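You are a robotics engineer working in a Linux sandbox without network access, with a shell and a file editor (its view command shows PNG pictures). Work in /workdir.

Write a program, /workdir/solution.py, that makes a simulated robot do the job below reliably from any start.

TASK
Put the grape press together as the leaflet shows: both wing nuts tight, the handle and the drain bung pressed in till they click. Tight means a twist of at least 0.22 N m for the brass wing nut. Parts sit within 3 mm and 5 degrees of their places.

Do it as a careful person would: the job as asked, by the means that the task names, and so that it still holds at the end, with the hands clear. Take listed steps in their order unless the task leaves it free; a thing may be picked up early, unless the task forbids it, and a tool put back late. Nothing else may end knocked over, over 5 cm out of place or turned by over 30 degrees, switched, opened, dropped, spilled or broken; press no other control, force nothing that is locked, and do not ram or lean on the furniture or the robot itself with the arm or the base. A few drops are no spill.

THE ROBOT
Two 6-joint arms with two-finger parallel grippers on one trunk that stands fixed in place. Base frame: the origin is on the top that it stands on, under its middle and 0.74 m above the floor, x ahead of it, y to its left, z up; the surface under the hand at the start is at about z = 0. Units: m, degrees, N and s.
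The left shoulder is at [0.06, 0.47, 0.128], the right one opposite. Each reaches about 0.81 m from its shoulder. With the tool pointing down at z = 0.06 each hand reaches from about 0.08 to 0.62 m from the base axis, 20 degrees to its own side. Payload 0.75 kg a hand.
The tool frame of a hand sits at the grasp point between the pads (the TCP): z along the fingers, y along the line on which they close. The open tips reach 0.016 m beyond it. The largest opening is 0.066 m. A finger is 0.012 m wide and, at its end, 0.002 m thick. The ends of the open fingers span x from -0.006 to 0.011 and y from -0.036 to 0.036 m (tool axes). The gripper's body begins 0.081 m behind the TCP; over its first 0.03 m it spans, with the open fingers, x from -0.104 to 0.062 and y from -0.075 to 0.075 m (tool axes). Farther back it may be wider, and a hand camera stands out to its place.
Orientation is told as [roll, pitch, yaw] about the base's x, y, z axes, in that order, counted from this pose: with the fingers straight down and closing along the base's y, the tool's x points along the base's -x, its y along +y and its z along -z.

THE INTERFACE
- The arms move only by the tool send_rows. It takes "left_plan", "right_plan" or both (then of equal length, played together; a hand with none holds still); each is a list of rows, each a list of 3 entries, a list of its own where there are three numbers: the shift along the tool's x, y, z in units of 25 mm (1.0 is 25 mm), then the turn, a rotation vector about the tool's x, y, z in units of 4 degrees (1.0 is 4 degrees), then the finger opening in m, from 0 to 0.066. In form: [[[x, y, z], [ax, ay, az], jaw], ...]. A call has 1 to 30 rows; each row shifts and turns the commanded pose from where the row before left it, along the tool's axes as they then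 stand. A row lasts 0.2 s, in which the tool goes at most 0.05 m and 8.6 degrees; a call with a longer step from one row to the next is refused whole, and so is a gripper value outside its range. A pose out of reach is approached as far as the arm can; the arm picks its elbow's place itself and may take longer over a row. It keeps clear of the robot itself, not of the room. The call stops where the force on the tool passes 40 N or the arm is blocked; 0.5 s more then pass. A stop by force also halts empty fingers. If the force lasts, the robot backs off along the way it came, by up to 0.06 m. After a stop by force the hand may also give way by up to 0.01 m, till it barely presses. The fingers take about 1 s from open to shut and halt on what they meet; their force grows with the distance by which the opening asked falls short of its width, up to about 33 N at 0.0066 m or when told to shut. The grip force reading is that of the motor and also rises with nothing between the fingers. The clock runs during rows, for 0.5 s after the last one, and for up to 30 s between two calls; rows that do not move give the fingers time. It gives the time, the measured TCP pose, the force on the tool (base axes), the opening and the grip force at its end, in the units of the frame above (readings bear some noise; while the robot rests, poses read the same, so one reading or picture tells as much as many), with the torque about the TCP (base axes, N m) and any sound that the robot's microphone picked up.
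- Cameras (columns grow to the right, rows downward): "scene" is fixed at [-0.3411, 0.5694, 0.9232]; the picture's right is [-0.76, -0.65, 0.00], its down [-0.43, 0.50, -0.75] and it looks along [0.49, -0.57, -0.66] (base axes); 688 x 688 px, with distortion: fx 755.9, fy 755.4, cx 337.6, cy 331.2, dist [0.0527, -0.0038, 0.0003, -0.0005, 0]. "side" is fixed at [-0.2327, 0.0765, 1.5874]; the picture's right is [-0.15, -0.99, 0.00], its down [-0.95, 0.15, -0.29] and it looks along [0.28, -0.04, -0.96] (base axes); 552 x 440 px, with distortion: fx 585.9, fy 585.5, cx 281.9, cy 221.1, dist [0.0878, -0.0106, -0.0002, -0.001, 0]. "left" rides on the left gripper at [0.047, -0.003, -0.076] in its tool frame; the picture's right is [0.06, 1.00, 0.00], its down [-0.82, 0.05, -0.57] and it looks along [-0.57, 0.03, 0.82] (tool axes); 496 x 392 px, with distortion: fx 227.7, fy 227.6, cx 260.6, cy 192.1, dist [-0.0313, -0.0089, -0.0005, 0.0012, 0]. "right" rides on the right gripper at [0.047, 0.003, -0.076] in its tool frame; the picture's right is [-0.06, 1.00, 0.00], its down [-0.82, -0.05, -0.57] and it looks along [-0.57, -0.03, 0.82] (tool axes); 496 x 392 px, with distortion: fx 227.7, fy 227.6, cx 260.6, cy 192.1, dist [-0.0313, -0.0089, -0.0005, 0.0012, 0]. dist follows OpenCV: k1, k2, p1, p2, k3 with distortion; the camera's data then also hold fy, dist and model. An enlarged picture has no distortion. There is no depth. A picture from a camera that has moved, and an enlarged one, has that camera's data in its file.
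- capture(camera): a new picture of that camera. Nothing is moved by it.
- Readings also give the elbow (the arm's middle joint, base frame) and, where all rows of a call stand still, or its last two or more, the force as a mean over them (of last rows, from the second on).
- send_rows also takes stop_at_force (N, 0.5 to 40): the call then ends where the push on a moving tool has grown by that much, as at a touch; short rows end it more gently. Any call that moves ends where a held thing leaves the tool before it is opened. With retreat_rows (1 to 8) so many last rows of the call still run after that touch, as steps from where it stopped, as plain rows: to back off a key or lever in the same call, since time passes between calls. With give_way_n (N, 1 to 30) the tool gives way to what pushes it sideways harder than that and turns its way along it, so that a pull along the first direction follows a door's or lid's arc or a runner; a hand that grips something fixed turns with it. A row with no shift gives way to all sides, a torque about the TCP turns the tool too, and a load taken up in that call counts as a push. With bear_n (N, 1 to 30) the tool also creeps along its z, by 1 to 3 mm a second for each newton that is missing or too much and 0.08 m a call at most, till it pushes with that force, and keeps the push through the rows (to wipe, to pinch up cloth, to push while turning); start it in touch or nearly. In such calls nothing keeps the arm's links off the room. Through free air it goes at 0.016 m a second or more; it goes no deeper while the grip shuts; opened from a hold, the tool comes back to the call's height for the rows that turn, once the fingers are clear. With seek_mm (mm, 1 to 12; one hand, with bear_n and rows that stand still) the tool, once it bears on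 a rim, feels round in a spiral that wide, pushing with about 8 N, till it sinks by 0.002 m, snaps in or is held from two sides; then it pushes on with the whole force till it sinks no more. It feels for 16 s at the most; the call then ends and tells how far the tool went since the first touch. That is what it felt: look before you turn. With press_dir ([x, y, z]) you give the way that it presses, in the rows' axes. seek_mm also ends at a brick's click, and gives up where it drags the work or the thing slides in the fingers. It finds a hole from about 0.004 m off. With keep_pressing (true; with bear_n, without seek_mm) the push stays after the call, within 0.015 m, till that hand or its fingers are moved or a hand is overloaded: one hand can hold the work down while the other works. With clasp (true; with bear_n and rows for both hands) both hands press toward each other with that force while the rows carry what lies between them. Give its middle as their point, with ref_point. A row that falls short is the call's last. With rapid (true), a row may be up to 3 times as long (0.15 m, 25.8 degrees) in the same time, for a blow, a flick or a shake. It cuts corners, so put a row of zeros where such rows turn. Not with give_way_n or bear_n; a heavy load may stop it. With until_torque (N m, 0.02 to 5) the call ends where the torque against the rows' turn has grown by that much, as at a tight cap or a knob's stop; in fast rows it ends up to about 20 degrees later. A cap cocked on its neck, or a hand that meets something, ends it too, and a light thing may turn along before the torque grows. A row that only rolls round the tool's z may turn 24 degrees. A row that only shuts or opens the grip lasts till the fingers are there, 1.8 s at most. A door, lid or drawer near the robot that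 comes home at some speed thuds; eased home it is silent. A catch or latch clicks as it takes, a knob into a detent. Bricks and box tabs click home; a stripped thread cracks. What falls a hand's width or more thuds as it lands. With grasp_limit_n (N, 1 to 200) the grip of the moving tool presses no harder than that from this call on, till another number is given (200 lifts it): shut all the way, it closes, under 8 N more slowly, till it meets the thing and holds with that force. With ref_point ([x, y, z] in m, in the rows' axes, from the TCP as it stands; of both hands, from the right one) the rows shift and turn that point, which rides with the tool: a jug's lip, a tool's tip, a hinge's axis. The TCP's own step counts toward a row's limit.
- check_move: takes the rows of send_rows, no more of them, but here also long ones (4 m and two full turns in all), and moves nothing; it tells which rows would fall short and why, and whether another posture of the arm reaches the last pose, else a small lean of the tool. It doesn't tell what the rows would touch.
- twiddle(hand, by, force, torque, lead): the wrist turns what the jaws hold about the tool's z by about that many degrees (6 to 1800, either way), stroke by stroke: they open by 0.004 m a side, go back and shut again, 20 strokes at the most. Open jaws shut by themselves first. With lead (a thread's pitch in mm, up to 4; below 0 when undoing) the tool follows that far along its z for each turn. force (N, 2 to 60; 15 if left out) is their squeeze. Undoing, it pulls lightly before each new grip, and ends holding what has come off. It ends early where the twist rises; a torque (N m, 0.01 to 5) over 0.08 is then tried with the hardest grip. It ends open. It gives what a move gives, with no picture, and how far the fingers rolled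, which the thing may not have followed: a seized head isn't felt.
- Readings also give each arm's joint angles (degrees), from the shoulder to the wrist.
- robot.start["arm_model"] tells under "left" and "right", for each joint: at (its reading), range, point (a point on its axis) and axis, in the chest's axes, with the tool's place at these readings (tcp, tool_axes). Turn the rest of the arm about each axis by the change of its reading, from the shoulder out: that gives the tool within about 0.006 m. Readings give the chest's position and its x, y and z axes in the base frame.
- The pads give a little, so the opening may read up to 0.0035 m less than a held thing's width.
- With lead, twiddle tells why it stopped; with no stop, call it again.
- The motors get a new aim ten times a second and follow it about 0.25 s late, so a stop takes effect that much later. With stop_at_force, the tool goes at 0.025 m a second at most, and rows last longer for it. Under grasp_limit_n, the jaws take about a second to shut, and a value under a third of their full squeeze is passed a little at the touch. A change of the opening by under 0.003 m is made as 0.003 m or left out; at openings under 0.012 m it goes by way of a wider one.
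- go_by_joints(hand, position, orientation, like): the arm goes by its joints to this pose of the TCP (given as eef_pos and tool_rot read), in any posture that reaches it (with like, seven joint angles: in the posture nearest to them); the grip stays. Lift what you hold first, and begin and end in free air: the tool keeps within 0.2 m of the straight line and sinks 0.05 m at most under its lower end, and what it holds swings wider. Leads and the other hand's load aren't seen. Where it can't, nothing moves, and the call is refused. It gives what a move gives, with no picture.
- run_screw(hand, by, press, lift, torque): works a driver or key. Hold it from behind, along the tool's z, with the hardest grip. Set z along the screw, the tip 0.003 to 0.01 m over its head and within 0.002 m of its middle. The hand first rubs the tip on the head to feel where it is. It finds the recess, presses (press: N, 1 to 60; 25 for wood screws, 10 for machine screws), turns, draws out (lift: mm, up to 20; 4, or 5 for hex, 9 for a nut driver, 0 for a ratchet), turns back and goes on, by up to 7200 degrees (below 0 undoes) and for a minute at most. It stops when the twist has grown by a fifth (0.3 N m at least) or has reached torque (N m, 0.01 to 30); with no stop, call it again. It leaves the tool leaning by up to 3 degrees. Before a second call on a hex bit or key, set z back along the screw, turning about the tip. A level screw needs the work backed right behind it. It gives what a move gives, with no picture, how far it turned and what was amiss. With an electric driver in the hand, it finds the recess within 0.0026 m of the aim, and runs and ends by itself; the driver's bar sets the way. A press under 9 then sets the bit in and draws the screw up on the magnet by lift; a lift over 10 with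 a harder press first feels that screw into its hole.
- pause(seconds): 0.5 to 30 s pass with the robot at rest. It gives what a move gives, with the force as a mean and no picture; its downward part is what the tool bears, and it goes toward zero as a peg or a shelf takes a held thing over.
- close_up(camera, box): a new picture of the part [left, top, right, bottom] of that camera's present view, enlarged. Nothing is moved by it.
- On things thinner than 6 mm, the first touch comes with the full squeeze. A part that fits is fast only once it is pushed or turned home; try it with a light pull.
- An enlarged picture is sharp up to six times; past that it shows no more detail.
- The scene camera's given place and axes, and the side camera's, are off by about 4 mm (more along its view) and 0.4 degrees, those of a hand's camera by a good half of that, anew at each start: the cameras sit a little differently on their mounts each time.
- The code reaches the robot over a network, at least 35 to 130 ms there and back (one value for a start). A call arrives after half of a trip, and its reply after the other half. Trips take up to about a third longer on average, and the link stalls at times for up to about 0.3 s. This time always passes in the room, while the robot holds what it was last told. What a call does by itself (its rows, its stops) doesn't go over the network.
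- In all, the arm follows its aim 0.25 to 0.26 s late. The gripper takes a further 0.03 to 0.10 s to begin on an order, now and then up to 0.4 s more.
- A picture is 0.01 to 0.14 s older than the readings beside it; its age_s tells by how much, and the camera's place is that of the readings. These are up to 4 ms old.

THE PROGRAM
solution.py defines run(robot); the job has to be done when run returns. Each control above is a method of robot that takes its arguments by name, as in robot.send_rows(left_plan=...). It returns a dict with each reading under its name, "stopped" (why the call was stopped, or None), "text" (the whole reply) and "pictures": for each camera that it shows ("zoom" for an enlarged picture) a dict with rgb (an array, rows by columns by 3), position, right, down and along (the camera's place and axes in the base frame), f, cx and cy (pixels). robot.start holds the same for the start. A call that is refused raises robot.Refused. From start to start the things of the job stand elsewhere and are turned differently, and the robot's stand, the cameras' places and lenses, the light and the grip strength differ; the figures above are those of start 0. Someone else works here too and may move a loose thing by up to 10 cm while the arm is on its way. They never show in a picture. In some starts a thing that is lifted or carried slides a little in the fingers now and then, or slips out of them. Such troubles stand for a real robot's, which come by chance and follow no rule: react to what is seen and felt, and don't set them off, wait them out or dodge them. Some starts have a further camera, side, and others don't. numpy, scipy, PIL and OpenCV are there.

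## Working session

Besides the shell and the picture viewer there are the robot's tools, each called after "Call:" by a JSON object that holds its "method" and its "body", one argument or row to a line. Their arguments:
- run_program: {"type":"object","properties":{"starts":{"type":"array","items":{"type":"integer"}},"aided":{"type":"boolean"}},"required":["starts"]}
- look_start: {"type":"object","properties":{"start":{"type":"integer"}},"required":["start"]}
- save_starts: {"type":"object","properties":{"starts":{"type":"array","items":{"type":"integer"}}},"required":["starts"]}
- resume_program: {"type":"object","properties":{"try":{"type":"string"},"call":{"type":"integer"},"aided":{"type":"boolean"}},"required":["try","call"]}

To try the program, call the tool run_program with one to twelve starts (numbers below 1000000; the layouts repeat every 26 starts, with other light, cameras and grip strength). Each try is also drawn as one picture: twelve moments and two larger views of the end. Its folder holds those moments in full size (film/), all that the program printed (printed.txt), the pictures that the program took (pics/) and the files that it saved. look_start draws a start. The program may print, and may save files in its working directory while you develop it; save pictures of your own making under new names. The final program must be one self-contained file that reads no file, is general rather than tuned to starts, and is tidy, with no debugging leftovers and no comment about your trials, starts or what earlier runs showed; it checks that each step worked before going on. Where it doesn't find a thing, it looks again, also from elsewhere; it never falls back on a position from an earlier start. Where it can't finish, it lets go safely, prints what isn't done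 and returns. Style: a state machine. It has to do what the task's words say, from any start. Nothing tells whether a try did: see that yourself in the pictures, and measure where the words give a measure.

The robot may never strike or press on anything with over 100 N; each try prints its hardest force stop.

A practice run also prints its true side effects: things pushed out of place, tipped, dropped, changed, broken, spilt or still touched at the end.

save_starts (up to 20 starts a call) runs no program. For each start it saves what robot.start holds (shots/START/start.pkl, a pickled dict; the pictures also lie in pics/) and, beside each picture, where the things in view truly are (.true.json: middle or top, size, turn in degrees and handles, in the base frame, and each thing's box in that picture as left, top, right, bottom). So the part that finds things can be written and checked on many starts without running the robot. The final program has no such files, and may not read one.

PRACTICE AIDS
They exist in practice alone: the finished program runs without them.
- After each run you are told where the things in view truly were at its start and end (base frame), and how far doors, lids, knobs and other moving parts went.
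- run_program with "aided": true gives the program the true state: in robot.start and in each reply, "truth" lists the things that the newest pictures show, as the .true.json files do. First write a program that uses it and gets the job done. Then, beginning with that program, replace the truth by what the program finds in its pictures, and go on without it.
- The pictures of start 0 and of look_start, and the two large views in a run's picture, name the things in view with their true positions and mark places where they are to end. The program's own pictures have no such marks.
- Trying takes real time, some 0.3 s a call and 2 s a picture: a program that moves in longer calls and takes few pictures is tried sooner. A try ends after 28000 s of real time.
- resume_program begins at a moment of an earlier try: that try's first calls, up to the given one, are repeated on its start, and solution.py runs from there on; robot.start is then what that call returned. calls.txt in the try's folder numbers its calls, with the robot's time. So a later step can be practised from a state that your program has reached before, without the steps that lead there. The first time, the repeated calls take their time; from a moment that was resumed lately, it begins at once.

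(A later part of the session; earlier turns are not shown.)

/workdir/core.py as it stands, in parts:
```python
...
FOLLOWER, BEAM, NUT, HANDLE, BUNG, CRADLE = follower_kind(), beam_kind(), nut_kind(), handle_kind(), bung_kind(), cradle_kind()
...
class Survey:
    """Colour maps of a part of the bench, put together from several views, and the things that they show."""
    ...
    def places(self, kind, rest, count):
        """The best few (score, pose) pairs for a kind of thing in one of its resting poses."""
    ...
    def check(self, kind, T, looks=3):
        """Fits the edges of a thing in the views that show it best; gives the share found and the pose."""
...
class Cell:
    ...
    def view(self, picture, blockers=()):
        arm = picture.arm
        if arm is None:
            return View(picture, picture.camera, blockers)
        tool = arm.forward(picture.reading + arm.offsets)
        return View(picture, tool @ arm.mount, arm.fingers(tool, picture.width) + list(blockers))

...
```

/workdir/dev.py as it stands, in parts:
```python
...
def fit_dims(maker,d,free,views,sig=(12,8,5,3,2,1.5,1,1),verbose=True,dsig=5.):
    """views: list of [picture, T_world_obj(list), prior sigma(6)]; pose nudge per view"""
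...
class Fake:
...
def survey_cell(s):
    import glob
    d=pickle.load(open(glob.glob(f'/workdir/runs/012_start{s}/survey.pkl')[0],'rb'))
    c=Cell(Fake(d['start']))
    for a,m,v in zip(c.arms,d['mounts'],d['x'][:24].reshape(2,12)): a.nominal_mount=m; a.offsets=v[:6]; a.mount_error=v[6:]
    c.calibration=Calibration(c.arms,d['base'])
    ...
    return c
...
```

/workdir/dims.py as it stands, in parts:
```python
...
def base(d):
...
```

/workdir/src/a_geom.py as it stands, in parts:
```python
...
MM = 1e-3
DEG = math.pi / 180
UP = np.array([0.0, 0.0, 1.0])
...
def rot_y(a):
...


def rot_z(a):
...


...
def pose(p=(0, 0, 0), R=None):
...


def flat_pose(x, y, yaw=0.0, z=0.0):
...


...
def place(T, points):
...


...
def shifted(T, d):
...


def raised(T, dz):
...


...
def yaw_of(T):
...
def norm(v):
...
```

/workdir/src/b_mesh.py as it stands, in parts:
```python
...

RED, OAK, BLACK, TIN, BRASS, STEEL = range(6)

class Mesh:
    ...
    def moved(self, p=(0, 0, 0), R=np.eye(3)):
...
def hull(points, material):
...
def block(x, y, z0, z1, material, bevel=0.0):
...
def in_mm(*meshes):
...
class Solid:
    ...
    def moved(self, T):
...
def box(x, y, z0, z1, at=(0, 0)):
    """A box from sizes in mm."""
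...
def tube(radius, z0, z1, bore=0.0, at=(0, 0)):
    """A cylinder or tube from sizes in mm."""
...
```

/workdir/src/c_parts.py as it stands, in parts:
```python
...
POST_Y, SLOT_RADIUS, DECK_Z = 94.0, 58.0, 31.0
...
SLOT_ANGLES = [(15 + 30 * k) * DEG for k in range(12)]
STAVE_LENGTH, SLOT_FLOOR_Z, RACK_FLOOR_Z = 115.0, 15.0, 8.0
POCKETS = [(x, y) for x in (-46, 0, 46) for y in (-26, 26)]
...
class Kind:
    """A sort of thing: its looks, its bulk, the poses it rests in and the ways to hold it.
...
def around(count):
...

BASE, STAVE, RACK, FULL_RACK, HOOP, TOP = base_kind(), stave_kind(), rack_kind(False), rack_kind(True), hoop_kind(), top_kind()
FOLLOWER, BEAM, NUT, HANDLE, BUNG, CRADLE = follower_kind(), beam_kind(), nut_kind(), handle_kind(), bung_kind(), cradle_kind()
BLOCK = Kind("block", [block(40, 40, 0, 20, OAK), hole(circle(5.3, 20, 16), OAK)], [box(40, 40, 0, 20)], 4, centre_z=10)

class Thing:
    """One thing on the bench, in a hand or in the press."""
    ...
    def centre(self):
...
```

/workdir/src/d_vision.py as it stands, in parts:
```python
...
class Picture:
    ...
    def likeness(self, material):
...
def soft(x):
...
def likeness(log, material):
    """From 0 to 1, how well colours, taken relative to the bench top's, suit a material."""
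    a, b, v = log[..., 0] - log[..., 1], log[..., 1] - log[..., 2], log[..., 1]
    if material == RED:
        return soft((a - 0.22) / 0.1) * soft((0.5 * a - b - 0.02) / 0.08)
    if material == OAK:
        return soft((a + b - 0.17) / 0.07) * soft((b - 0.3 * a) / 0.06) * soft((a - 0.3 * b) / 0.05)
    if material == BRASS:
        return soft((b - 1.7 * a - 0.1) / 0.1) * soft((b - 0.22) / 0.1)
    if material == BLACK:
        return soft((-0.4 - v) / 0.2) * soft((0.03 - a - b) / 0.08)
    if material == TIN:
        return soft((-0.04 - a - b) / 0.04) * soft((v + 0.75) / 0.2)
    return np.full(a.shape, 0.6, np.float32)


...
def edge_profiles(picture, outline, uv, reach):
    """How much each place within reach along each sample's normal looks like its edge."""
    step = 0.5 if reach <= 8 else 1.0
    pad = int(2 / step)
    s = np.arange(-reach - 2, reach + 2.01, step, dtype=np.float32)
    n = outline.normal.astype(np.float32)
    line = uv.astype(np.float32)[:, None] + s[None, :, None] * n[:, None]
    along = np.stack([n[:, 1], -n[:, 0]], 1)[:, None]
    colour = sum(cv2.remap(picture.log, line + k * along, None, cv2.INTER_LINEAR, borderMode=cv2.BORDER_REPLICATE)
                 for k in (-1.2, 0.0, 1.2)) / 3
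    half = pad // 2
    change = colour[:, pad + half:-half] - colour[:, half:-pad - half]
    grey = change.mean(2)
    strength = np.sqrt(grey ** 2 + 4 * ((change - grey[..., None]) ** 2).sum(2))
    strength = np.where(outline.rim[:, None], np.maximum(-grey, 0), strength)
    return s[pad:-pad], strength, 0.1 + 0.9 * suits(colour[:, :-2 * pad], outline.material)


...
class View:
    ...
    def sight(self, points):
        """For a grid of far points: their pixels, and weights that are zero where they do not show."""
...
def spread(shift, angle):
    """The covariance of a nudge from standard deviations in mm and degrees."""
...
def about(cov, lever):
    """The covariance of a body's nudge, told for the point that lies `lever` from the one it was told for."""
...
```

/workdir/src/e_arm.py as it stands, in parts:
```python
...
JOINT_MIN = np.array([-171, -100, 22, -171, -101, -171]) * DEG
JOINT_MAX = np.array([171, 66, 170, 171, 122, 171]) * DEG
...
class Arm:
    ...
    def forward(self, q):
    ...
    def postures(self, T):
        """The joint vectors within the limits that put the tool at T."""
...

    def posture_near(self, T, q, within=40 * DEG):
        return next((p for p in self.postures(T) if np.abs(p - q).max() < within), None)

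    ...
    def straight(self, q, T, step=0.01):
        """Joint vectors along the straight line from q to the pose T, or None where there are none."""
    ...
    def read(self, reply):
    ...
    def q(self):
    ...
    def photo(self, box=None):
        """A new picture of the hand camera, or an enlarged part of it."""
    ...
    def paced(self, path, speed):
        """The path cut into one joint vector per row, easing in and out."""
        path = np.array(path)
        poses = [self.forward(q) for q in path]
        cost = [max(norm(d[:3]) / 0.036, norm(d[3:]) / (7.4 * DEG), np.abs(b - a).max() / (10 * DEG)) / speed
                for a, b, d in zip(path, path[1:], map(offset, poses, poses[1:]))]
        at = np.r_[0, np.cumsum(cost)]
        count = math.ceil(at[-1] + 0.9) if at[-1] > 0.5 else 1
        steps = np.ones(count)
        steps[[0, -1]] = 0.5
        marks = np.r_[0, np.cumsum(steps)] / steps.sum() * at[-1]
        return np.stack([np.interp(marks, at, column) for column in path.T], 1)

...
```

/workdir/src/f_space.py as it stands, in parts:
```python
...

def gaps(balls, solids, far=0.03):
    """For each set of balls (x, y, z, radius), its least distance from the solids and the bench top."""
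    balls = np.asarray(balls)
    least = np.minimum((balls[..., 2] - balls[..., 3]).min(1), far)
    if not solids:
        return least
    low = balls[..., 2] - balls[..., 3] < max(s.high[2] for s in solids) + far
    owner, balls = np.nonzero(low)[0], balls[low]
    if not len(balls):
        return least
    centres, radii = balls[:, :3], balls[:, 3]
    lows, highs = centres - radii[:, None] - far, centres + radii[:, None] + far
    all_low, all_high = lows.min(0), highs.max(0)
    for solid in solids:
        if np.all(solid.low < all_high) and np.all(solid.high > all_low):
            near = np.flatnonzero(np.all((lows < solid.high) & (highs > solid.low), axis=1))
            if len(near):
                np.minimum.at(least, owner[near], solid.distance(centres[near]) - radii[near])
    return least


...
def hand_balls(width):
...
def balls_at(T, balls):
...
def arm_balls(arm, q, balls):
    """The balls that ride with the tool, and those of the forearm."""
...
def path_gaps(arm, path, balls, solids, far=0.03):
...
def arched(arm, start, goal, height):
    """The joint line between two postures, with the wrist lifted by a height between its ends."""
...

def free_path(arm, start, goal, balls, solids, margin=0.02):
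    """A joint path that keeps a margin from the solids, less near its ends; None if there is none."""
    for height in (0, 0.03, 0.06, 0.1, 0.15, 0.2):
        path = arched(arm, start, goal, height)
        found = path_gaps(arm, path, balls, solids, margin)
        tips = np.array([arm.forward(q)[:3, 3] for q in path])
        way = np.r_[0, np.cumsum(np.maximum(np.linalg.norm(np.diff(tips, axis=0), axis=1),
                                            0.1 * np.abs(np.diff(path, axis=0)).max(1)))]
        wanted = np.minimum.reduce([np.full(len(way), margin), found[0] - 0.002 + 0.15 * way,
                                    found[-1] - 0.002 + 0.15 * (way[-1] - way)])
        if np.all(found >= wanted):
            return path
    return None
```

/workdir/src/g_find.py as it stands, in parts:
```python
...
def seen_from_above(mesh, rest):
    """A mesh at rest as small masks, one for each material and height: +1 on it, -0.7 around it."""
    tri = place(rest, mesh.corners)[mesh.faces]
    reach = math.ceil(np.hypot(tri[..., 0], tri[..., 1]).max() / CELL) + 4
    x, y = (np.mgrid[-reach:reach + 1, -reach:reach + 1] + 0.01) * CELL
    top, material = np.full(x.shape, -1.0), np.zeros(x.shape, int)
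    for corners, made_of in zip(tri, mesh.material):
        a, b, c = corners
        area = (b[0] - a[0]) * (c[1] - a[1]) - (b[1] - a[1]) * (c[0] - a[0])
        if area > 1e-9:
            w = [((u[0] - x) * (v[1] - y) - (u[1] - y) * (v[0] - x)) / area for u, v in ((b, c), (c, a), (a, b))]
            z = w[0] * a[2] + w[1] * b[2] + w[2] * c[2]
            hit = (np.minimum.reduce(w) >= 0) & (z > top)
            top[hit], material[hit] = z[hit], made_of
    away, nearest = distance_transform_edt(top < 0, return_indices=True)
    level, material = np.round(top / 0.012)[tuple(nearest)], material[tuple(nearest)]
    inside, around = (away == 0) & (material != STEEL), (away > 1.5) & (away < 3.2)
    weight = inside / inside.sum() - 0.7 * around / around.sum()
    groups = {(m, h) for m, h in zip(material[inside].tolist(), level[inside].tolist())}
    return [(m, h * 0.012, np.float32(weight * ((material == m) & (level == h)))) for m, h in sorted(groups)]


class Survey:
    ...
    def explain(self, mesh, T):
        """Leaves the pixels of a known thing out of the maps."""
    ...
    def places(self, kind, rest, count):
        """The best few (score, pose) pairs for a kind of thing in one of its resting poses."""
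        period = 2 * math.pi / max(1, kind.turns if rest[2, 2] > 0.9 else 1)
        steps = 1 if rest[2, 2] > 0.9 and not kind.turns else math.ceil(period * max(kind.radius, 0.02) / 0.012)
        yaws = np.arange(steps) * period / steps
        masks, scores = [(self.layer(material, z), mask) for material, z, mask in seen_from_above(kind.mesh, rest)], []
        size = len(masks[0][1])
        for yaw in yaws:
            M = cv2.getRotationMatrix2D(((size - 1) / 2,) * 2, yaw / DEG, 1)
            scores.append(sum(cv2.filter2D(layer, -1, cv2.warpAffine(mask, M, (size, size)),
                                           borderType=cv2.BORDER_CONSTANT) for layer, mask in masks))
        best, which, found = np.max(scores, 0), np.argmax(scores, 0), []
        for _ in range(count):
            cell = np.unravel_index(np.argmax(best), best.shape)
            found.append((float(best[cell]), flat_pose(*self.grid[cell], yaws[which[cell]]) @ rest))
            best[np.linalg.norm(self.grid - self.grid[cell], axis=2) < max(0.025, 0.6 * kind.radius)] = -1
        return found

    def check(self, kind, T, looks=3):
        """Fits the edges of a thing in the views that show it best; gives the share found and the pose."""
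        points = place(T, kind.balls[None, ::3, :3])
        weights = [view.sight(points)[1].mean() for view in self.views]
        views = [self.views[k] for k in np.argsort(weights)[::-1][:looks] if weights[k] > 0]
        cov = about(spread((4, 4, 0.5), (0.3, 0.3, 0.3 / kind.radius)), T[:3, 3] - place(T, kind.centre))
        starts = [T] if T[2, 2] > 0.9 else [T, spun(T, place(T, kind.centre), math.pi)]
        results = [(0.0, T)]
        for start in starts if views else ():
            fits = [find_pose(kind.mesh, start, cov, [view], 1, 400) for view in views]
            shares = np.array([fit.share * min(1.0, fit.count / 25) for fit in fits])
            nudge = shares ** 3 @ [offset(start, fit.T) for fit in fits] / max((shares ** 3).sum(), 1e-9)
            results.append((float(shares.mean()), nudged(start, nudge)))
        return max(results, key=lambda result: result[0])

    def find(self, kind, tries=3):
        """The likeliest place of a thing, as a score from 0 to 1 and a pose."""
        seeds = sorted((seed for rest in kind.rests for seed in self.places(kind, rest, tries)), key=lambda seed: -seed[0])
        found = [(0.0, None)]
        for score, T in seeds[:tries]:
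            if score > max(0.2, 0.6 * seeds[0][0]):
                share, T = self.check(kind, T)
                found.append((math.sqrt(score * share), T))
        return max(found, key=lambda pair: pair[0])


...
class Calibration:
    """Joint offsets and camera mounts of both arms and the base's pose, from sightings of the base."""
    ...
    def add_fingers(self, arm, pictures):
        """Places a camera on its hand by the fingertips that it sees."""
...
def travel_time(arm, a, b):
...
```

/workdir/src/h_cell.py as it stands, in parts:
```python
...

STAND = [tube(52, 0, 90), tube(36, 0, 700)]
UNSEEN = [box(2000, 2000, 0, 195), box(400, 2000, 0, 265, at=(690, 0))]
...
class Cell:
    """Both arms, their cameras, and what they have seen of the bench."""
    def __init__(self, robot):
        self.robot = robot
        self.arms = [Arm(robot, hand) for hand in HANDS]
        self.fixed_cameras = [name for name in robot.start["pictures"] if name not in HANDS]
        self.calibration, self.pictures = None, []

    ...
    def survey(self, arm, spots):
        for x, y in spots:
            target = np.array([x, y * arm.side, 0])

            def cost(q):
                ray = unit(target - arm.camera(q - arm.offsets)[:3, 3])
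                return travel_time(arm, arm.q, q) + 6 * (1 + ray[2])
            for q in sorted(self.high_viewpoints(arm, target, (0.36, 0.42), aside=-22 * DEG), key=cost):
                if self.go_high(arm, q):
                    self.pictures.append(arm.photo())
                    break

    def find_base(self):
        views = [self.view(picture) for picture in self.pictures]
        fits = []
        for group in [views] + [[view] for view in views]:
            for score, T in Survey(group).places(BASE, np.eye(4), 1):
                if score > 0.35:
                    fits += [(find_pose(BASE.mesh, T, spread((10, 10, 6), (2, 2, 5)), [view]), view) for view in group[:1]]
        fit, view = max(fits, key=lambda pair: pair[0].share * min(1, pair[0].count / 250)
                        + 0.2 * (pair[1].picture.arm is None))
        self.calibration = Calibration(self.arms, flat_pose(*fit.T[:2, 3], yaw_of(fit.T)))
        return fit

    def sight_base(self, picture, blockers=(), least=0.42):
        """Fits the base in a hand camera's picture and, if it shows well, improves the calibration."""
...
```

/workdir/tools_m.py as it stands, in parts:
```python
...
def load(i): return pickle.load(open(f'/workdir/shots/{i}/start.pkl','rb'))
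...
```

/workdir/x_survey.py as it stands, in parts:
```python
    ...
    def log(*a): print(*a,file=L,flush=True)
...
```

View /workdir/tmp/a.png

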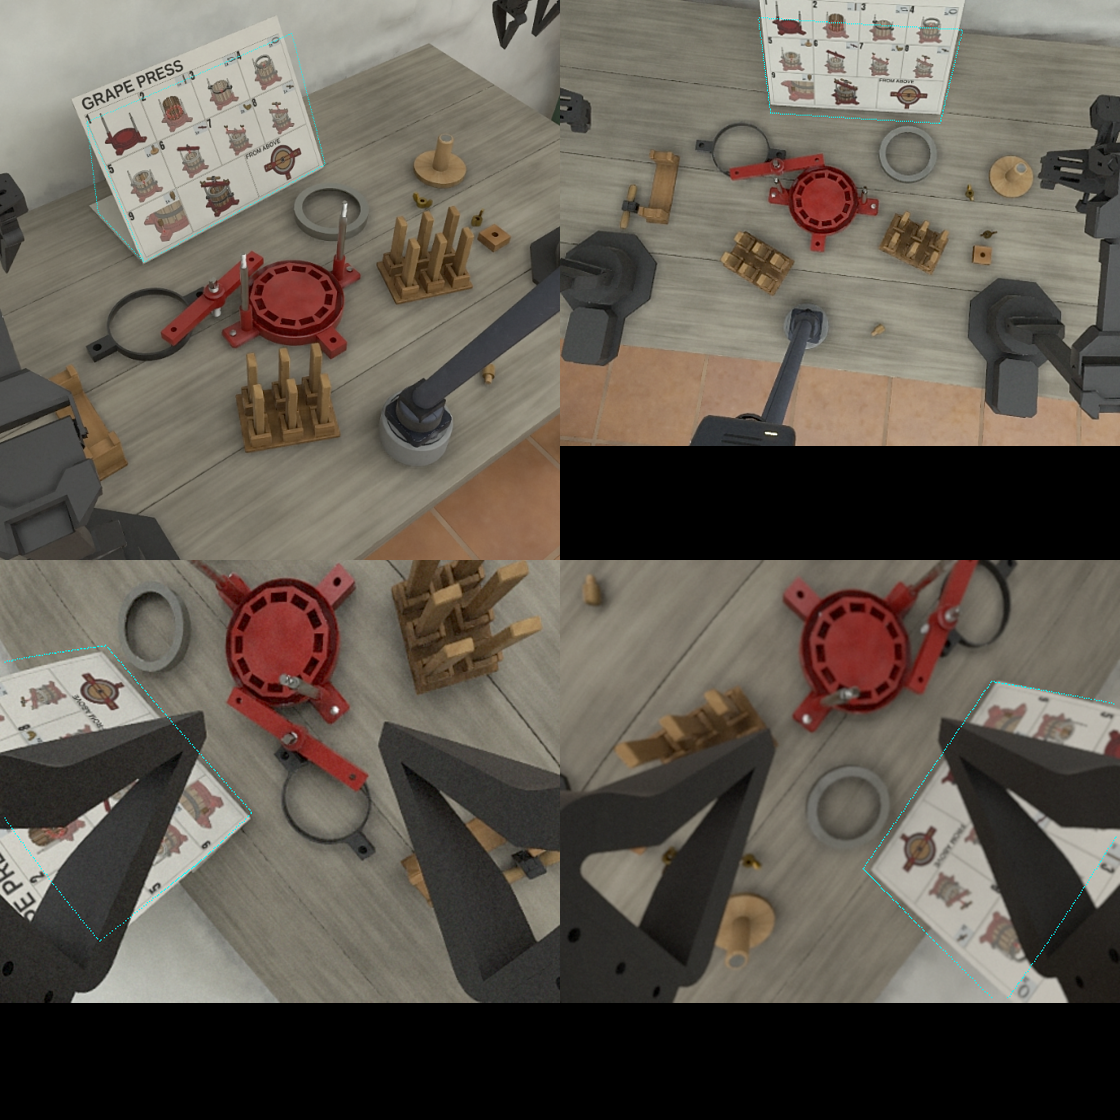

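```bash
cd /workdir && cat > tmp/l1.py <<'E'
from dev import *
def leaf(d): return in_mm(hull([(x+u,y,z) for x,z in ((0,d['z']),(d['d'],d['h'])) for u in (0,2) for y in (-d['W']/2,d['W']/2)],STEEL))
c=survey_cell(14); ps=[p for p in c.pictures if not p.arm]
T=flat_pose(.522,-.05,3*DEG); d=dict(d=150,h=258,z=0,W=420)
d,Ts=fit_dims(leaf,d,['d','h','W'],[[p,T,[.01,.01,.002,.005,.005,.03]] for p in ps],sig=(8,6,4,3,2,1.5,1),dsig=20)
print([t[:3,3] for t in Ts])
views=[c.view(p) for p in c.pictures]
for v in views[-2:]+views[:6]:
    pass
sv=Survey(views,np.array([(-.03,-.22),(.08,-.1)]))
P=np.array([[[0.015,-.165,.012]]])
for sc,T in sv.places(BUNG,BUNG.rests[0],2): print(sc,place(T,BUNG.centre),sv.check(BUNG,T)[0])
P=place(T,BUNG.centre)[None,None]
for p,v in zip(c.pictures,views):
    uv,w=v.sight(np.array([[[0.015,-.16,.012]]]))
    if w[0,0]>0: u=uv[0,0].astype(int); print(p.arm and p.arm.hand,u,w[0,0].round(2),p.likeness(OAK)[u[1],u[0]].round(2),p.log[u[1],u[0]])
# leaflet colour
p=c.pictures[5]; v=views[5]
for v in views:
    pts=place(Ts[0],np.array([[(x*.15,y,x*.258) for x in np.linspace(.05,.95,9) for y in np.linspace(-.2,.2,15)]]))
    uv,w=v.sight(pts); k=w[0]>0
    if k.sum()>30: L=cv2.remap(v.picture.log,uv,None,cv2.INTER_NEAREST)[0][k]; print(np.median(L[:,1]).round(2),np.median(L[:,0]-L[:,2]).round(2),end=' | ')
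E
./py tmp/l1.py
```

```text
d=136.8(2.4), h=258.4(1.8), W=421.1(1.4)  inl 0.68
[array([ 0.52, -0.05,  0.  ]), array([ 0.54, -0.05,  0.  ])]
0.6526297926902771 [ 0.01 -0.16  0.01] 0.46190163796828204
0.3077414631843567 [-0.01 -0.15  0.01] 0.2631025335670216
right [254  91] 0.54 0.95 [-0.27 -0.42 -0.65]
right [32 30] 1.03 0.97 [-0.25 -0.44 -0.76]
None [592 442] 0.69 0.0 [-0.75 -0.7  -0.48]
None [313 324] 0.51 0.97 [ 0.21  0.05 -0.22]
left [291 284] 0.23 0.98 [-0.56 -0.75 -1.03]
right [178 299] 0.55 0.97 [-0.43 -0.6  -0.86]
right [273 296] 0.32 0.98 [-0.39 -0.56 -0.83]
0.51 -0.1 | 0.53 -0.11 | 0.43 -0.11 | 0.51 -0.11 | 0.55 -0.11 | 0.52 -0.1 | 0.46 -0.11 | 0.58 -0.11 | 0.42 -0.11 | 0.47 -0.1 | 0.57 -0.11 | 0.43 -0.1 | 
```

```bash
cd /workdir && cat > ed.py <<'E'
def sub(p,a,b,n=1):
    p='/workdir/'+p; s=open(p).read(); assert a in s,(p,a); open(p,'w').write(s.replace(a,b) if n==0 else s.replace(a,b,n))
def between(p,a,b,new):
    """replace from the start of a up to the start of b (b=None: end of file)"""
    p='/workdir/'+p; s=open(p).read(); i=s.index(a); j=len(s) if b is None else s.index(b,i+1); open(p,'w').write(s[:i]+new+s[j:])
E
./py - <<'E'
from ed import *
sub('src/b_mesh.py','RED, OAK, BLACK, TIN, BRASS, STEEL = range(6)','RED, OAK, BLACK, TIN, BRASS, PAPER, STEEL = range(7)')
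sub('src/d_vision.py','    return np.full(a.shape, 0.6, np.float32)','''    if material == PAPER:
        return soft((v - 0.22) / 0.1) * soft(-(a + b) / 0.05)
    return np.full(a.shape, 0.6, np.float32)''')
sub('src/c_parts.py','''BASE, STAVE, RACK,''','''def leaflet_kind():
    slope = pose(R=rot_y(28 * DEG))
    return Kind("leaflet", [block(2, 421, 0, 292, PAPER).moved(R=slope[:3, :3])],
                [box(40, 431, 0, 297, (15, 0)).moved(slope), box(160, 431, 0, 30, (80, 0))], 1, centre_z=100)


BASE, STAVE, RACK,''')
sub('src/c_parts.py','BLOCK = Kind(','LEAFLET = leaflet_kind()\nBLOCK = Kind(')
p='src/g_find.py'
sub(p,'''    level, material = np.round(top / 0.012)[tuple(nearest)], material[tuple(nearest)]''','''    storey = max(0.012, top.max() / 8)
    level, material = np.round(top / storey)[tuple(nearest)], material[tuple(nearest)]''')
sub(p,'(m, h * 0.012, ','(m, h * storey, ')
sub(p,'cv2.BORDER_CONSTANT','cv2.BORDER_REPLICATE')
sub(p,'''        yaws = np.arange(steps) * period / steps
''','''        yaws = np.arange(-24, 25, 4) * DEG if kind is LEAFLET else np.arange(steps) * period / steps
''')
sub(p,"cov = about(spread((4, 4, 0.5), (0.3, 0.3, 0.3 / kind.radius)), T[:3, 3] - place(T, kind.centre))","doubt = max(4, 40 * kind.radius)\n        cov = about(spread((doubt, doubt, 0.5), (0.3, 0.3, max(2, 0.3 / kind.radius))), T[:3, 3] - place(T, kind.centre))")
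sub(p,'def find(self, kind, tries=3)','def find(self, kind, tries=5)')
sub(p,'max(0.2, 0.6 * seeds[0][0])','max(0.2, 0.7 * seeds[0][0])')
p='src/e_arm.py'
sub(p,'''        cost = [max(norm(d[:3]) / 0.036, norm(d[3:]) / (7.4 * DEG), np.abs(b - a).max() / (10 * DEG)) / speed
                for a, b, d in zip(path, path[1:], map(offset, poses, poses[1:]))]
        at = np.r_[0, np.cumsum(cost)]
''','''        cost = [max(norm(d[:3]) / 0.036, norm(d[3:]) / (7.4 * DEG), np.abs(b - a).max() / (10 * DEG))
                for a, b, d in zip(path, path[1:], map(offset, poses, poses[1:]))]
        speed = np.broadcast_to(speed, len(path))
        at = np.r_[0, np.cumsum(cost / np.minimum(speed[1:], speed[:-1]))]
''')
sub(p,'''    def posture_near(''','''    def strain(self, q):
        """How awkward a posture is: stretched, folded, near a limit, or with a straight or twisted wrist."""
        margin = np.minimum(q - self.offsets - JOINT_MIN, JOINT_MAX - q + self.offsets).min()
        excess = np.array([(60 - q[2] / DEG) / 13, (q[2] / DEG - 140) / 15, (12 - margin / DEG) / 6,
                           (28 - abs(q[4]) / DEG) / 12, (abs(q[3]) / DEG - 50) / 70])
        return float((np.maximum(excess, 0) ** 2).sum())

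    def posture_near(''')
p='src/f_space.py'
between(p,'def free_path(',None,'''def keeps_clear(arm, path, balls, solids, margin):
    """Whether a path keeps a margin from the solids; near its ends, as much as they allow."""
    found = path_gaps(arm, path, balls, solids, margin)
    tips = np.array([arm.forward(q)[:3, 3] for q in path])
    way = np.r_[0, np.cumsum(np.maximum(np.linalg.norm(np.diff(tips, axis=0), axis=1),
                                        0.1 * np.abs(np.diff(path, axis=0)).max(1)))]
    near_ends = np.minimum(found[0] + 0.15 * np.maximum(way - 0.03, 0), found[-1] + 0.15 * np.maximum(way[-1] - way - 0.03, 0))
    return bool(np.all(found >= np.minimum(margin, 0.8 * near_ends - 0.0005)))


def ways_out(arm, q, balls, solids):
    """Straight strokes that lead from a posture into freer air, the most promising first."""
    T, here = arm.forward(q), path_gaps(arm, [q], balls, solids)[0]
    shifts = [UP * z for z in (0.05, 0.12)] + [d * r + UP * z for d in around(12) for r, z in ((0.045, 0.005), (0.09, 0.02))]
    found = []
    for shift in shifts:
        path = arm.straight(q, shifted(T, shift), 0.006)
        if path is not None and arm.strain(path[-1]) < max(3.0, arm.strain(q)):
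            room = path_gaps(arm, path, balls, solids)
            if room.min() > min(0.75 * here - 0.0005, 0.008):
                found.append((room[-1] + room.min() - 0.05 * norm(shift[:2]) - 0.004 * arm.strain(path[-1]), path))
    return [path for _, path in sorted(found, key=lambda pair: -pair[0])]


def free_path(arm, start, goal, balls, solids, margin=0.02):
    """A joint path that keeps clear of the solids, or None."""
    def bridge(out, into):
        for height in (0, 0.03, 0.06, 0.1, 0.15, 0.2):
            middle = arched(arm, out[-1], into[-1], height)
            if keeps_clear(arm, middle, balls, solids, margin):
                return out[:-1] + middle + into[-2::-1]
        return None
    path = bridge([start], [goal])
    if path is None:
        outs, intos = ([[q]] + ways_out(arm, q, balls, solids)[:4] for q in (start, goal))
        pairs = sorted(itertools.product(range(len(outs)), range(len(intos))), key=sum)[1:]
        path = next(filter(None, (bridge(outs[i], intos[j]) for i, j in pairs)), None)
    return path
''')
p='src/h_cell.py'
sub(p,'STAND = [tube(52, 0, 90), tube(36, 0, 700)]','''STAND = [tube(54, 0, 90), tube(36, 0, 700)] + [tube(r, 0, z, at=(60, y)) for y in (470, -470)
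                                                for r, z in ((106, 22), (78, 90), (62, 180))]''')
sub(p,'self.calibration, self.pictures = None, []','self.calibration, self.pictures, self.things = None, [], []')
sub(p,"                    self.pictures.append(arm.photo())\n                    break\n","""                    self.pictures.append(arm.photo())
                    break
        arm.white = np.median([picture.white for picture in self.pictures if picture.arm is arm], 0)
""")
sub(p,"        self.calibration = Calibration(self.arms, flat_pose(*fit.T[:2, 3], yaw_of(fit.T)))\n","""        self.calibration = Calibration(self.arms, flat_pose(*fit.T[:2, 3], yaw_of(fit.T)))
        for arm in self.arms:
            self.calibration.add_fingers(arm, [picture for picture in self.pictures if picture.arm is arm])
""")
open('/workdir/src/h_cell.py','a').write('''
    def find_things(self):
        survey = Survey([self.view(picture) for picture in self.pictures])
        self.base = Thing(BASE, self.calibration.base)
        self.things = [self.base]
        survey.explain(BASE.mesh, self.base.T)
        for kind in (LEAFLET, FULL_RACK, FULL_RACK, BEAM, FOLLOWER, HOOP, TOP, CRADLE, HANDLE, BLOCK, NUT, NUT, BUNG):
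            score, T = survey.find(kind)
            if score > 0.3:
                survey.explain(kind.mesh, T)
                self.things.append(Thing(RACK if kind is FULL_RACK else kind, T))
                if kind is FULL_RACK:
                    self.things += [Thing(STAVE, T @ pose(np.r_[at, RACK_FLOOR_Z] * MM)) for at in POCKETS]
        self.pictures = []

    def all(self, kind, fitted=None):
        return [thing for thing in self.things if thing.kind is kind and fitted in (None, thing.fitted)]

    def solids(self, *without):
        return STAND + [solid for thing in self.things if thing not in without for solid in thing.solids()]

    def blockers(self, *without):
        return [(thing.kind.mesh, thing.T) for thing in self.things if thing not in without]
''')
open('/workdir/src/i_plan.py','w').write('''

# ---------------------------------------------------------------- planning a transfer

BACK_OFF = 0.04


class Stop:
    """The postures for taking or leaving a thing: with the open hand backed off, at the thing, and with it lifted."""

    def __init__(self, cost, back, at, lifted):
        self.cost, self.back, self.at, self.lifted = cost, back, at, lifted


def near(solids, point, reach=0.36):
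    return [s for s in solids if np.all(s.low < point + reach) and np.all(s.high > point - reach)]


def best_stop(arm, kind, grip, T, lift, solids, least=1.5 * MM):
    """The easiest stop for a thing at the pose T among the solids, or None."""
    tool, found = T @ grip.T, []
    for at in arm.postures(tool):
        back = arm.posture_near(tool @ pose(-Z * BACK_OFF), at)
        lifted = arm.posture_near(raised(tool, lift), at, 60 * DEG)
        if back is not None and lifted is not None:
            cost = max(map(arm.strain, (back, at, lifted)))
            if cost < 5:
                found.append(Stop(cost, back, at, lifted))
    if not found:
        return None
    stop, solids = min(found, key=lambda stop: stop.cost), near(solids, tool[:3, 3])
    entry = [arm_balls(arm, q, hand_balls(grip.opening)) for q in np.linspace(stop.at, stop.back, 5)]
    if gaps(entry, [solid.moved(T) for solid in kind.solids]).min() < 0.5 * MM:
        return None
    rising = np.linspace(stop.at, stop.lifted, 2 + int(lift / 0.015))
    room = min(gaps(entry, solids, 0.01, floor=-0.006).min(),
               gaps([arm_balls(arm, q, hand_balls(grip.width)) for q in rising], solids, 0.01, floor=-0.006).min())
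    stop.cost += (max(0.0, 0.009 - room) / 0.004) ** 2
    return stop if room > least else None


class Transfer:
    """One arm's way to bring a thing to a goal pose."""

    def __init__(self, arm, thing, grip, goal, take, leave):
        self.arm, self.thing, self.grip, self.goal, self.take, self.leave = arm, thing, grip, goal, take, leave
        self.cost = grip.cost + take.cost + leave.cost + 0.15 * travel_time(arm, take.lifted, leave.lifted)


def carried_balls(kind, hold, width):
    return np.vstack([hand_balls(width), balls_at(hold, kind.balls)])
''')
sub('src/f_space.py','def gaps(balls, solids, far=0.03):','def gaps(balls, solids, far=0.03, floor=0.0):')
sub('src/f_space.py','least = np.minimum((balls[..., 2] - balls[..., 3]).min(1), far)','least = np.minimum((balls[..., 2] - balls[..., 3]).min(1) - floor, far)')
E
cat >> dev.py <<'E'
def found_cell(s):
    import os
    f=f'/workdir/tmp/things_{s}.pkl'
    if not os.path.exists(f):
        c=survey_cell(s); c.find_things()
        pickle.dump((c.robot.start,[(a.nominal_mount,a.offsets,a.mount_error) for a in c.arms],[([n for n,v in globals().items() if v is t.kind and n.isupper()][0],t.T) for t in c.things]),open(f,'wb'))
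    st,A,th=pickle.load(open(f,'rb')); c=Cell(Fake(st))
    for a,v in zip(c.arms,A): a.nominal_mount,a.offsets,a.mount_error=v
    c.things=[Thing(globals()[n],T) for n,T in th]; c.base=c.things[0]; c.calibration=Calibration(c.arms,c.base.T)
    return c
LAY=[2,3,5,6,7,9,12,14,16,19,22,23]
E
python3 build.py; cat > tmp/p1.py <<'E'
from dev import *
import sys,time
from scipy.optimize import linear_sum_assignment
for s in map(int,sys.argv[1:]):
    c=found_cell(s); t=time.process_time()
    print(s,'leaf',[t.T[:2,3] for t in c.all(LEAFLET)],'bung',[t.centre[:2] for t in c.all(BUNG)],len(c.things))
    st=c.all(STAVE); G=STAVE.grips
    slots=[c.base.T@pose(R=rot_z(a))@pose(np.array([SLOT_RADIUS,0,SLOT_FLOOR_Z])*MM) for a in SLOT_ANGLES]
    cost=lambda x: 99 if x is None else x.cost
    take=np.array([[[cost(best_stop(a,STAVE,g,th.T,.026,c.solids(th))) for g in G] for a in c.arms] for th in st])
    ring=[Thing(STAVE,T) for T in slots]
    def leave(k,others): return [[cost(best_stop(a,STAVE,g,slots[k],.024,c.solids()+[s for o in others for s in o.solids()])) for g in G] for a in c.arms]
    full=np.array([leave(k,ring[:k]+ring[k+1:]) for k in range(12)]); half=np.array([leave(k,[ring[(k+j)%12] for j in range(2,11)]) for k in range(12)])
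    flip=[5,6,7,8,9,0,1,2,3,4,15,16,17,18,19,10,11,12,13,14]; gc=np.array([g.cost for g in G])
    for par in (0,1):
        L=np.array([half[k] if k%2==par else full[k] for k in range(12)]); L=np.minimum(L,L[...,flip])
        C=(take[:,None]+L[None]+gc).reshape(12,12,-1); i,j=linear_sum_assignment(C.min(2)**1.5)
        print('  ',par,' '.join('%s%s%d>%d:%.1f'%('LR'[C[a,b].argmin()//20],'rrtt'[C[a,b].argmin()%20//5],(-8,0,10,20,30)[C[a,b].argmin()%5],b,C[a,b].min()) for a,b in zip(i,j)),'%.0fs'%(time.process_time()-t))
E
(./py tmp/p1.py 2 3 5 6 7 9 > tmp/o1.txt 2>&1 & ./py tmp/p1.py 12 14 16 19 22 23 > tmp/o2.txt 2>&1; wait; cat tmp/o1.txt tmp/o2.txt | sed 's/array//g')
```

```text
2 leaf [([ 0.52, -0.19])] bung [([ 0.31, -0.63])] 26
   0 Rr0>5:2.7 Rr0>10:0.3 Rr0>7:2.7 Rr0>1:2.7 Rr0>11:2.7 Rr10>4:0.0 Rr20>8:0.5 Rr10>0:0.0 Lr30>6:0.5 Rr20>2:0.8 Lr10>9:99.0 Lr10>3:99.0 3s
   1 Rr10>1:0.0 Rr0>6:2.7 Rr10>7:0.0 Rr0>4:2.7 Rr0>0:2.7 Rr0>10:2.7 Rr20>9:0.5 Rr10>11:0.0 Lr10>8:99.0 Rr20>3:0.4 Lr10>2:99.0 Lr30>5:0.5 3s
3 leaf [([ 0.54, -0.09])] bung [([ 0.28, -0.48])] 26
   0 Rr10>4:0.0 Rr0>10:0.3 Lr10>9:99.0 Rt10>2:0.8 Lr10>3:99.0 Lr30>6:0.5 Rr0>1:2.7 Rr0>11:2.7 Rr0>7:2.7 Rr20>8:0.2 Rr0>5:2.7 Rr10>0:0.0 3s
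   1 Rr10>1:0.0 Rr0>6:2.7 Lr10>2:99.0 Rt10>3:0.8 Lr30>5:0.5 Lr10>8:99.0 Rr10>11:0.0 Rr0>4:2.7 Rr0>0:2.7 Rr0>10:2.7 Rr10>7:0.0 Rr20>9:0.2 3s
5 leaf [([ 0.53, -0.07])] bung [([ 0.19, -0.55])] 26
   0 Rr20>2:0.5 Rr0>1:2.7 Rr20>8:0.3 Rr10>4:0.0 Lr10>3:99.0 Lr10>9:99.0 Rr0>5:2.7 Rr0>7:2.7 Rr0>11:2.7 Rr0>10:0.2 Rr10>0:0.0 Rr10>6:0.0 4s
   1 Rr10>1:0.0 Rr10>11:0.0 Rr20>3:0.3 Rr10>7:0.0 Lr10>2:99.0 Lr10>8:99.0 Rr10>5:0.0 Rr0>10:2.7 Rr0>6:2.7 Rr0>4:2.7 Rr20>9:0.2 Rr0>0:2.7 4s
6 leaf [([ 0.56, -0.22])] bung [([ 0.25, -0.44])] 26
   0 Rr10>0:0.0 Rr10>4:0.0 Rr0>7:2.7 Rr0>5:2.7 Rr0>11:2.7 Rr0>1:2.7 Rr10>6:0.1 Rr20>8:0.3 Rt20>10:0.9 Rt20>2:1.0 Lr10>3:99.0 Lr10>9:99.0 3s
   1 Rr10>1:0.0 Rr10>7:0.0 Rr0>0:2.7 Rr0>4:2.7 Rr0>10:2.7 Rr0>6:2.7 Rr10>11:0.1 Rr20>3:0.3 Rt20>9:0.9 Rt20>5:1.0 Lr10>8:99.0 Lr10>2:99.0 3s
7 leaf [([ 0.5 , -0.06])] bung [([ 0.3 , -0.46])] 26
   0 Lr-8>4:0.5 Lr20>0:0.3 Lr20>6:0.2 Lt30>10:1.5 Lr10>3:99.0 Lr10>9:99.0 Rt10>2:0.7 Rr0>7:2.7 Rr0>11:2.7 Rr0>1:4.5 Rr0>5:2.7 Rr20>8:0.2 4s
   1 Lr10>5:0.0 Lr10>2:99.0 Lr30>7:0.5 Lr10>8:99.0 Lr20>3:0.3 Lr0>4:3.2 Rr0>0:3.1 Rr0>10:2.7 Rr20>9:0.2 Rr20>1:0.5 Rr10>11:0.0 Rr0>6:2.7 4s
9 leaf [([0.52, 0.13])] bung [([ 0.13, -0.25])] 26
   0 Lr10>10:0.0 Lr0>5:2.7 Lr0>7:2.7 Lr0>1:2.7 Lr10>0:0.0 Lr0>11:2.7 Rr10>3:99.0 Rr30>6:0.5 Lt30>4:2.4 Lt30>2:1.4 Rr10>9:99.0 Lt20>8:1.0 3s
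   1 Lr20>3:0.3 Lr0>6:2.7 Lr0>10:2.7 Lr0>1:0.3 Lr0>0:2.7 Lr0>4:2.7 Rr30>5:0.5 Rr30>11:0.6 Rt20>7:0.9 Rr10>8:99.0 Rr10>2:99.0 Lt20>9:1.0 3s
12 leaf [([ 0.54, -0.03])] bung [([ 0.29, -0.6 ])] 26
   0 Rr0>5:2.7 Rr10>4:0.0 Rr0>1:2.7 Rr20>8:0.2 Rr0>11:2.7 Rr0>7:2.7 Rt20>2:1.0 Rt20>10:1.0 Lr30>0:0.7 Lr10>9:99.0 Lr10>3:99.0 Lr30>6:0.5 3s
   1 Rr10>1:0.0 Rr0>0:2.7 Rr0>10:2.7 Rr10>11:0.0 Rr0>6:2.7 Rr0>4:2.7 Rt20>3:1.0 Rt20>9:1.0 Lr10>2:99.0 Rt30>7:1.3 Lr10>8:99.0 Lr30>5:0.5 3s
14 leaf [([ 0.54, -0.05])] bung [([ 0.01, -0.16])] 26
   0 Lr10>0:0.0 Lr10>4:0.0 Lr10>6:0.0 Lr0>5:2.7 Lt10>2:0.8 Lr0>1:2.8 Rr0>7:2.7 Rr10>3:99.0 Rr20>8:0.2 Rr0>11:5.3 Rr10>9:99.0 Rr0>10:0.5 4s
   1 Lr10>5:0.0 Lr0>4:2.7 Lr20>3:0.2 Lr10>2:99.0 Lr0>1:0.3 Lr0>0:4.6 Rr10>8:99.0 Rr0>6:2.7 Rr0>10:3.0 Rt10>9:0.9 Rr10>7:0.0 Rr10>11:0.0 4s
16 leaf [([0.54, 0.15])] bung [([ 0.07, -0.25])] 26
   0 Lr10>0:0.0 Lr0>11:2.7 Lr0>7:2.7 Lr20>2:0.2 Lr0>1:2.7 Lr0>5:2.7 Rr30>4:2.4 Rr10>9:99.0 Rr30>6:0.5 Lr30>10:1.9 Rr10>3:99.0 Lr30>8:0.5 3s
   1 Lr0>10:2.7 Lr0>6:2.7 Lr0>0:2.7 Lr0>4:2.7 Lr0>1:0.2 Lt10>9:0.7 Rr10>2:99.0 Rr30>11:0.6 Rt20>7:0.9 Rr30>5:0.5 Rr10>8:99.0 Lr30>3:0.5 3s
19 leaf [([0.55, 0.06])] bung [([ 0.23, -0.36])] 26
   0 Lr0>11:2.7 Lr0>1:2.7 Lr0>7:2.7 Lr0>5:2.7 Lr10>10:0.0 Lr10>0:0.0 Rr10>9:99.0 Rr10>3:99.0 Rr20>6:0.5 Lt30>4:1.2 Lt30>2:1.2 Lt20>8:0.9 3s
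   1 Lr0>4:2.7 Lr0>10:2.7 Lr0>0:2.7 Lr20>3:0.2 Lr0>1:0.2 Lr0>6:2.7 Rr30>5:0.5 Rt20>7:0.9 Rr30>11:0.6 Rr10>8:99.0 Rr10>2:99.0 Lt20>9:0.9 3s
22 leaf [([0.55, 0.13])] bung [([ 0.17, -0.16])] 26
   0 Rr30>6:0.5 Rr30>4:2.9 Rr10>9:99.0 Rr10>3:99.0 Lt30>2:1.3 Lt30>8:1.2 Lr0>1:2.7 Lr0>7:2.7 Lr10>0:0.0 Lr0>5:2.7 Lr0>11:2.7 Lr10>10:0.0 3s
   1 Rr30>5:0.5 Rr30>11:0.7 Rt20>7:0.9 Rr10>2:99.0 Rr10>8:99.0 Lt30>9:1.2 Lr0>4:2.7 Lr0>0:2.7 Lr0>6:2.7 Lr0>10:2.7 Lr0>1:0.2 Lr20>3:0.3 3s
23 leaf [([0.55, 0.04])] bung [([ 0.26, -0.18])] 26
   0 Lr10>0:0.0 Lr0>1:2.7 Lr0>5:2.7 Lr0>11:2.7 Lr0>7:2.7 Lr10>10:0.0 Rr30>6:0.5 Rr10>9:99.0 Lt30>4:1.2 Rr10>3:99.0 Lt10>2:0.9 Lt10>8:0.8 3s
   1 Lr0>6:2.7 Lr0>0:2.7 Lr0>10:2.7 Lr0>4:2.7 Lr10>7:0.0 Lr20>3:0.2 Rr30>5:0.5 Rr30>11:0.8 Rr10>2:99.0 Rr10>8:99.0 Lt10>9:0.9 Lt10>1:0.8 3s
```

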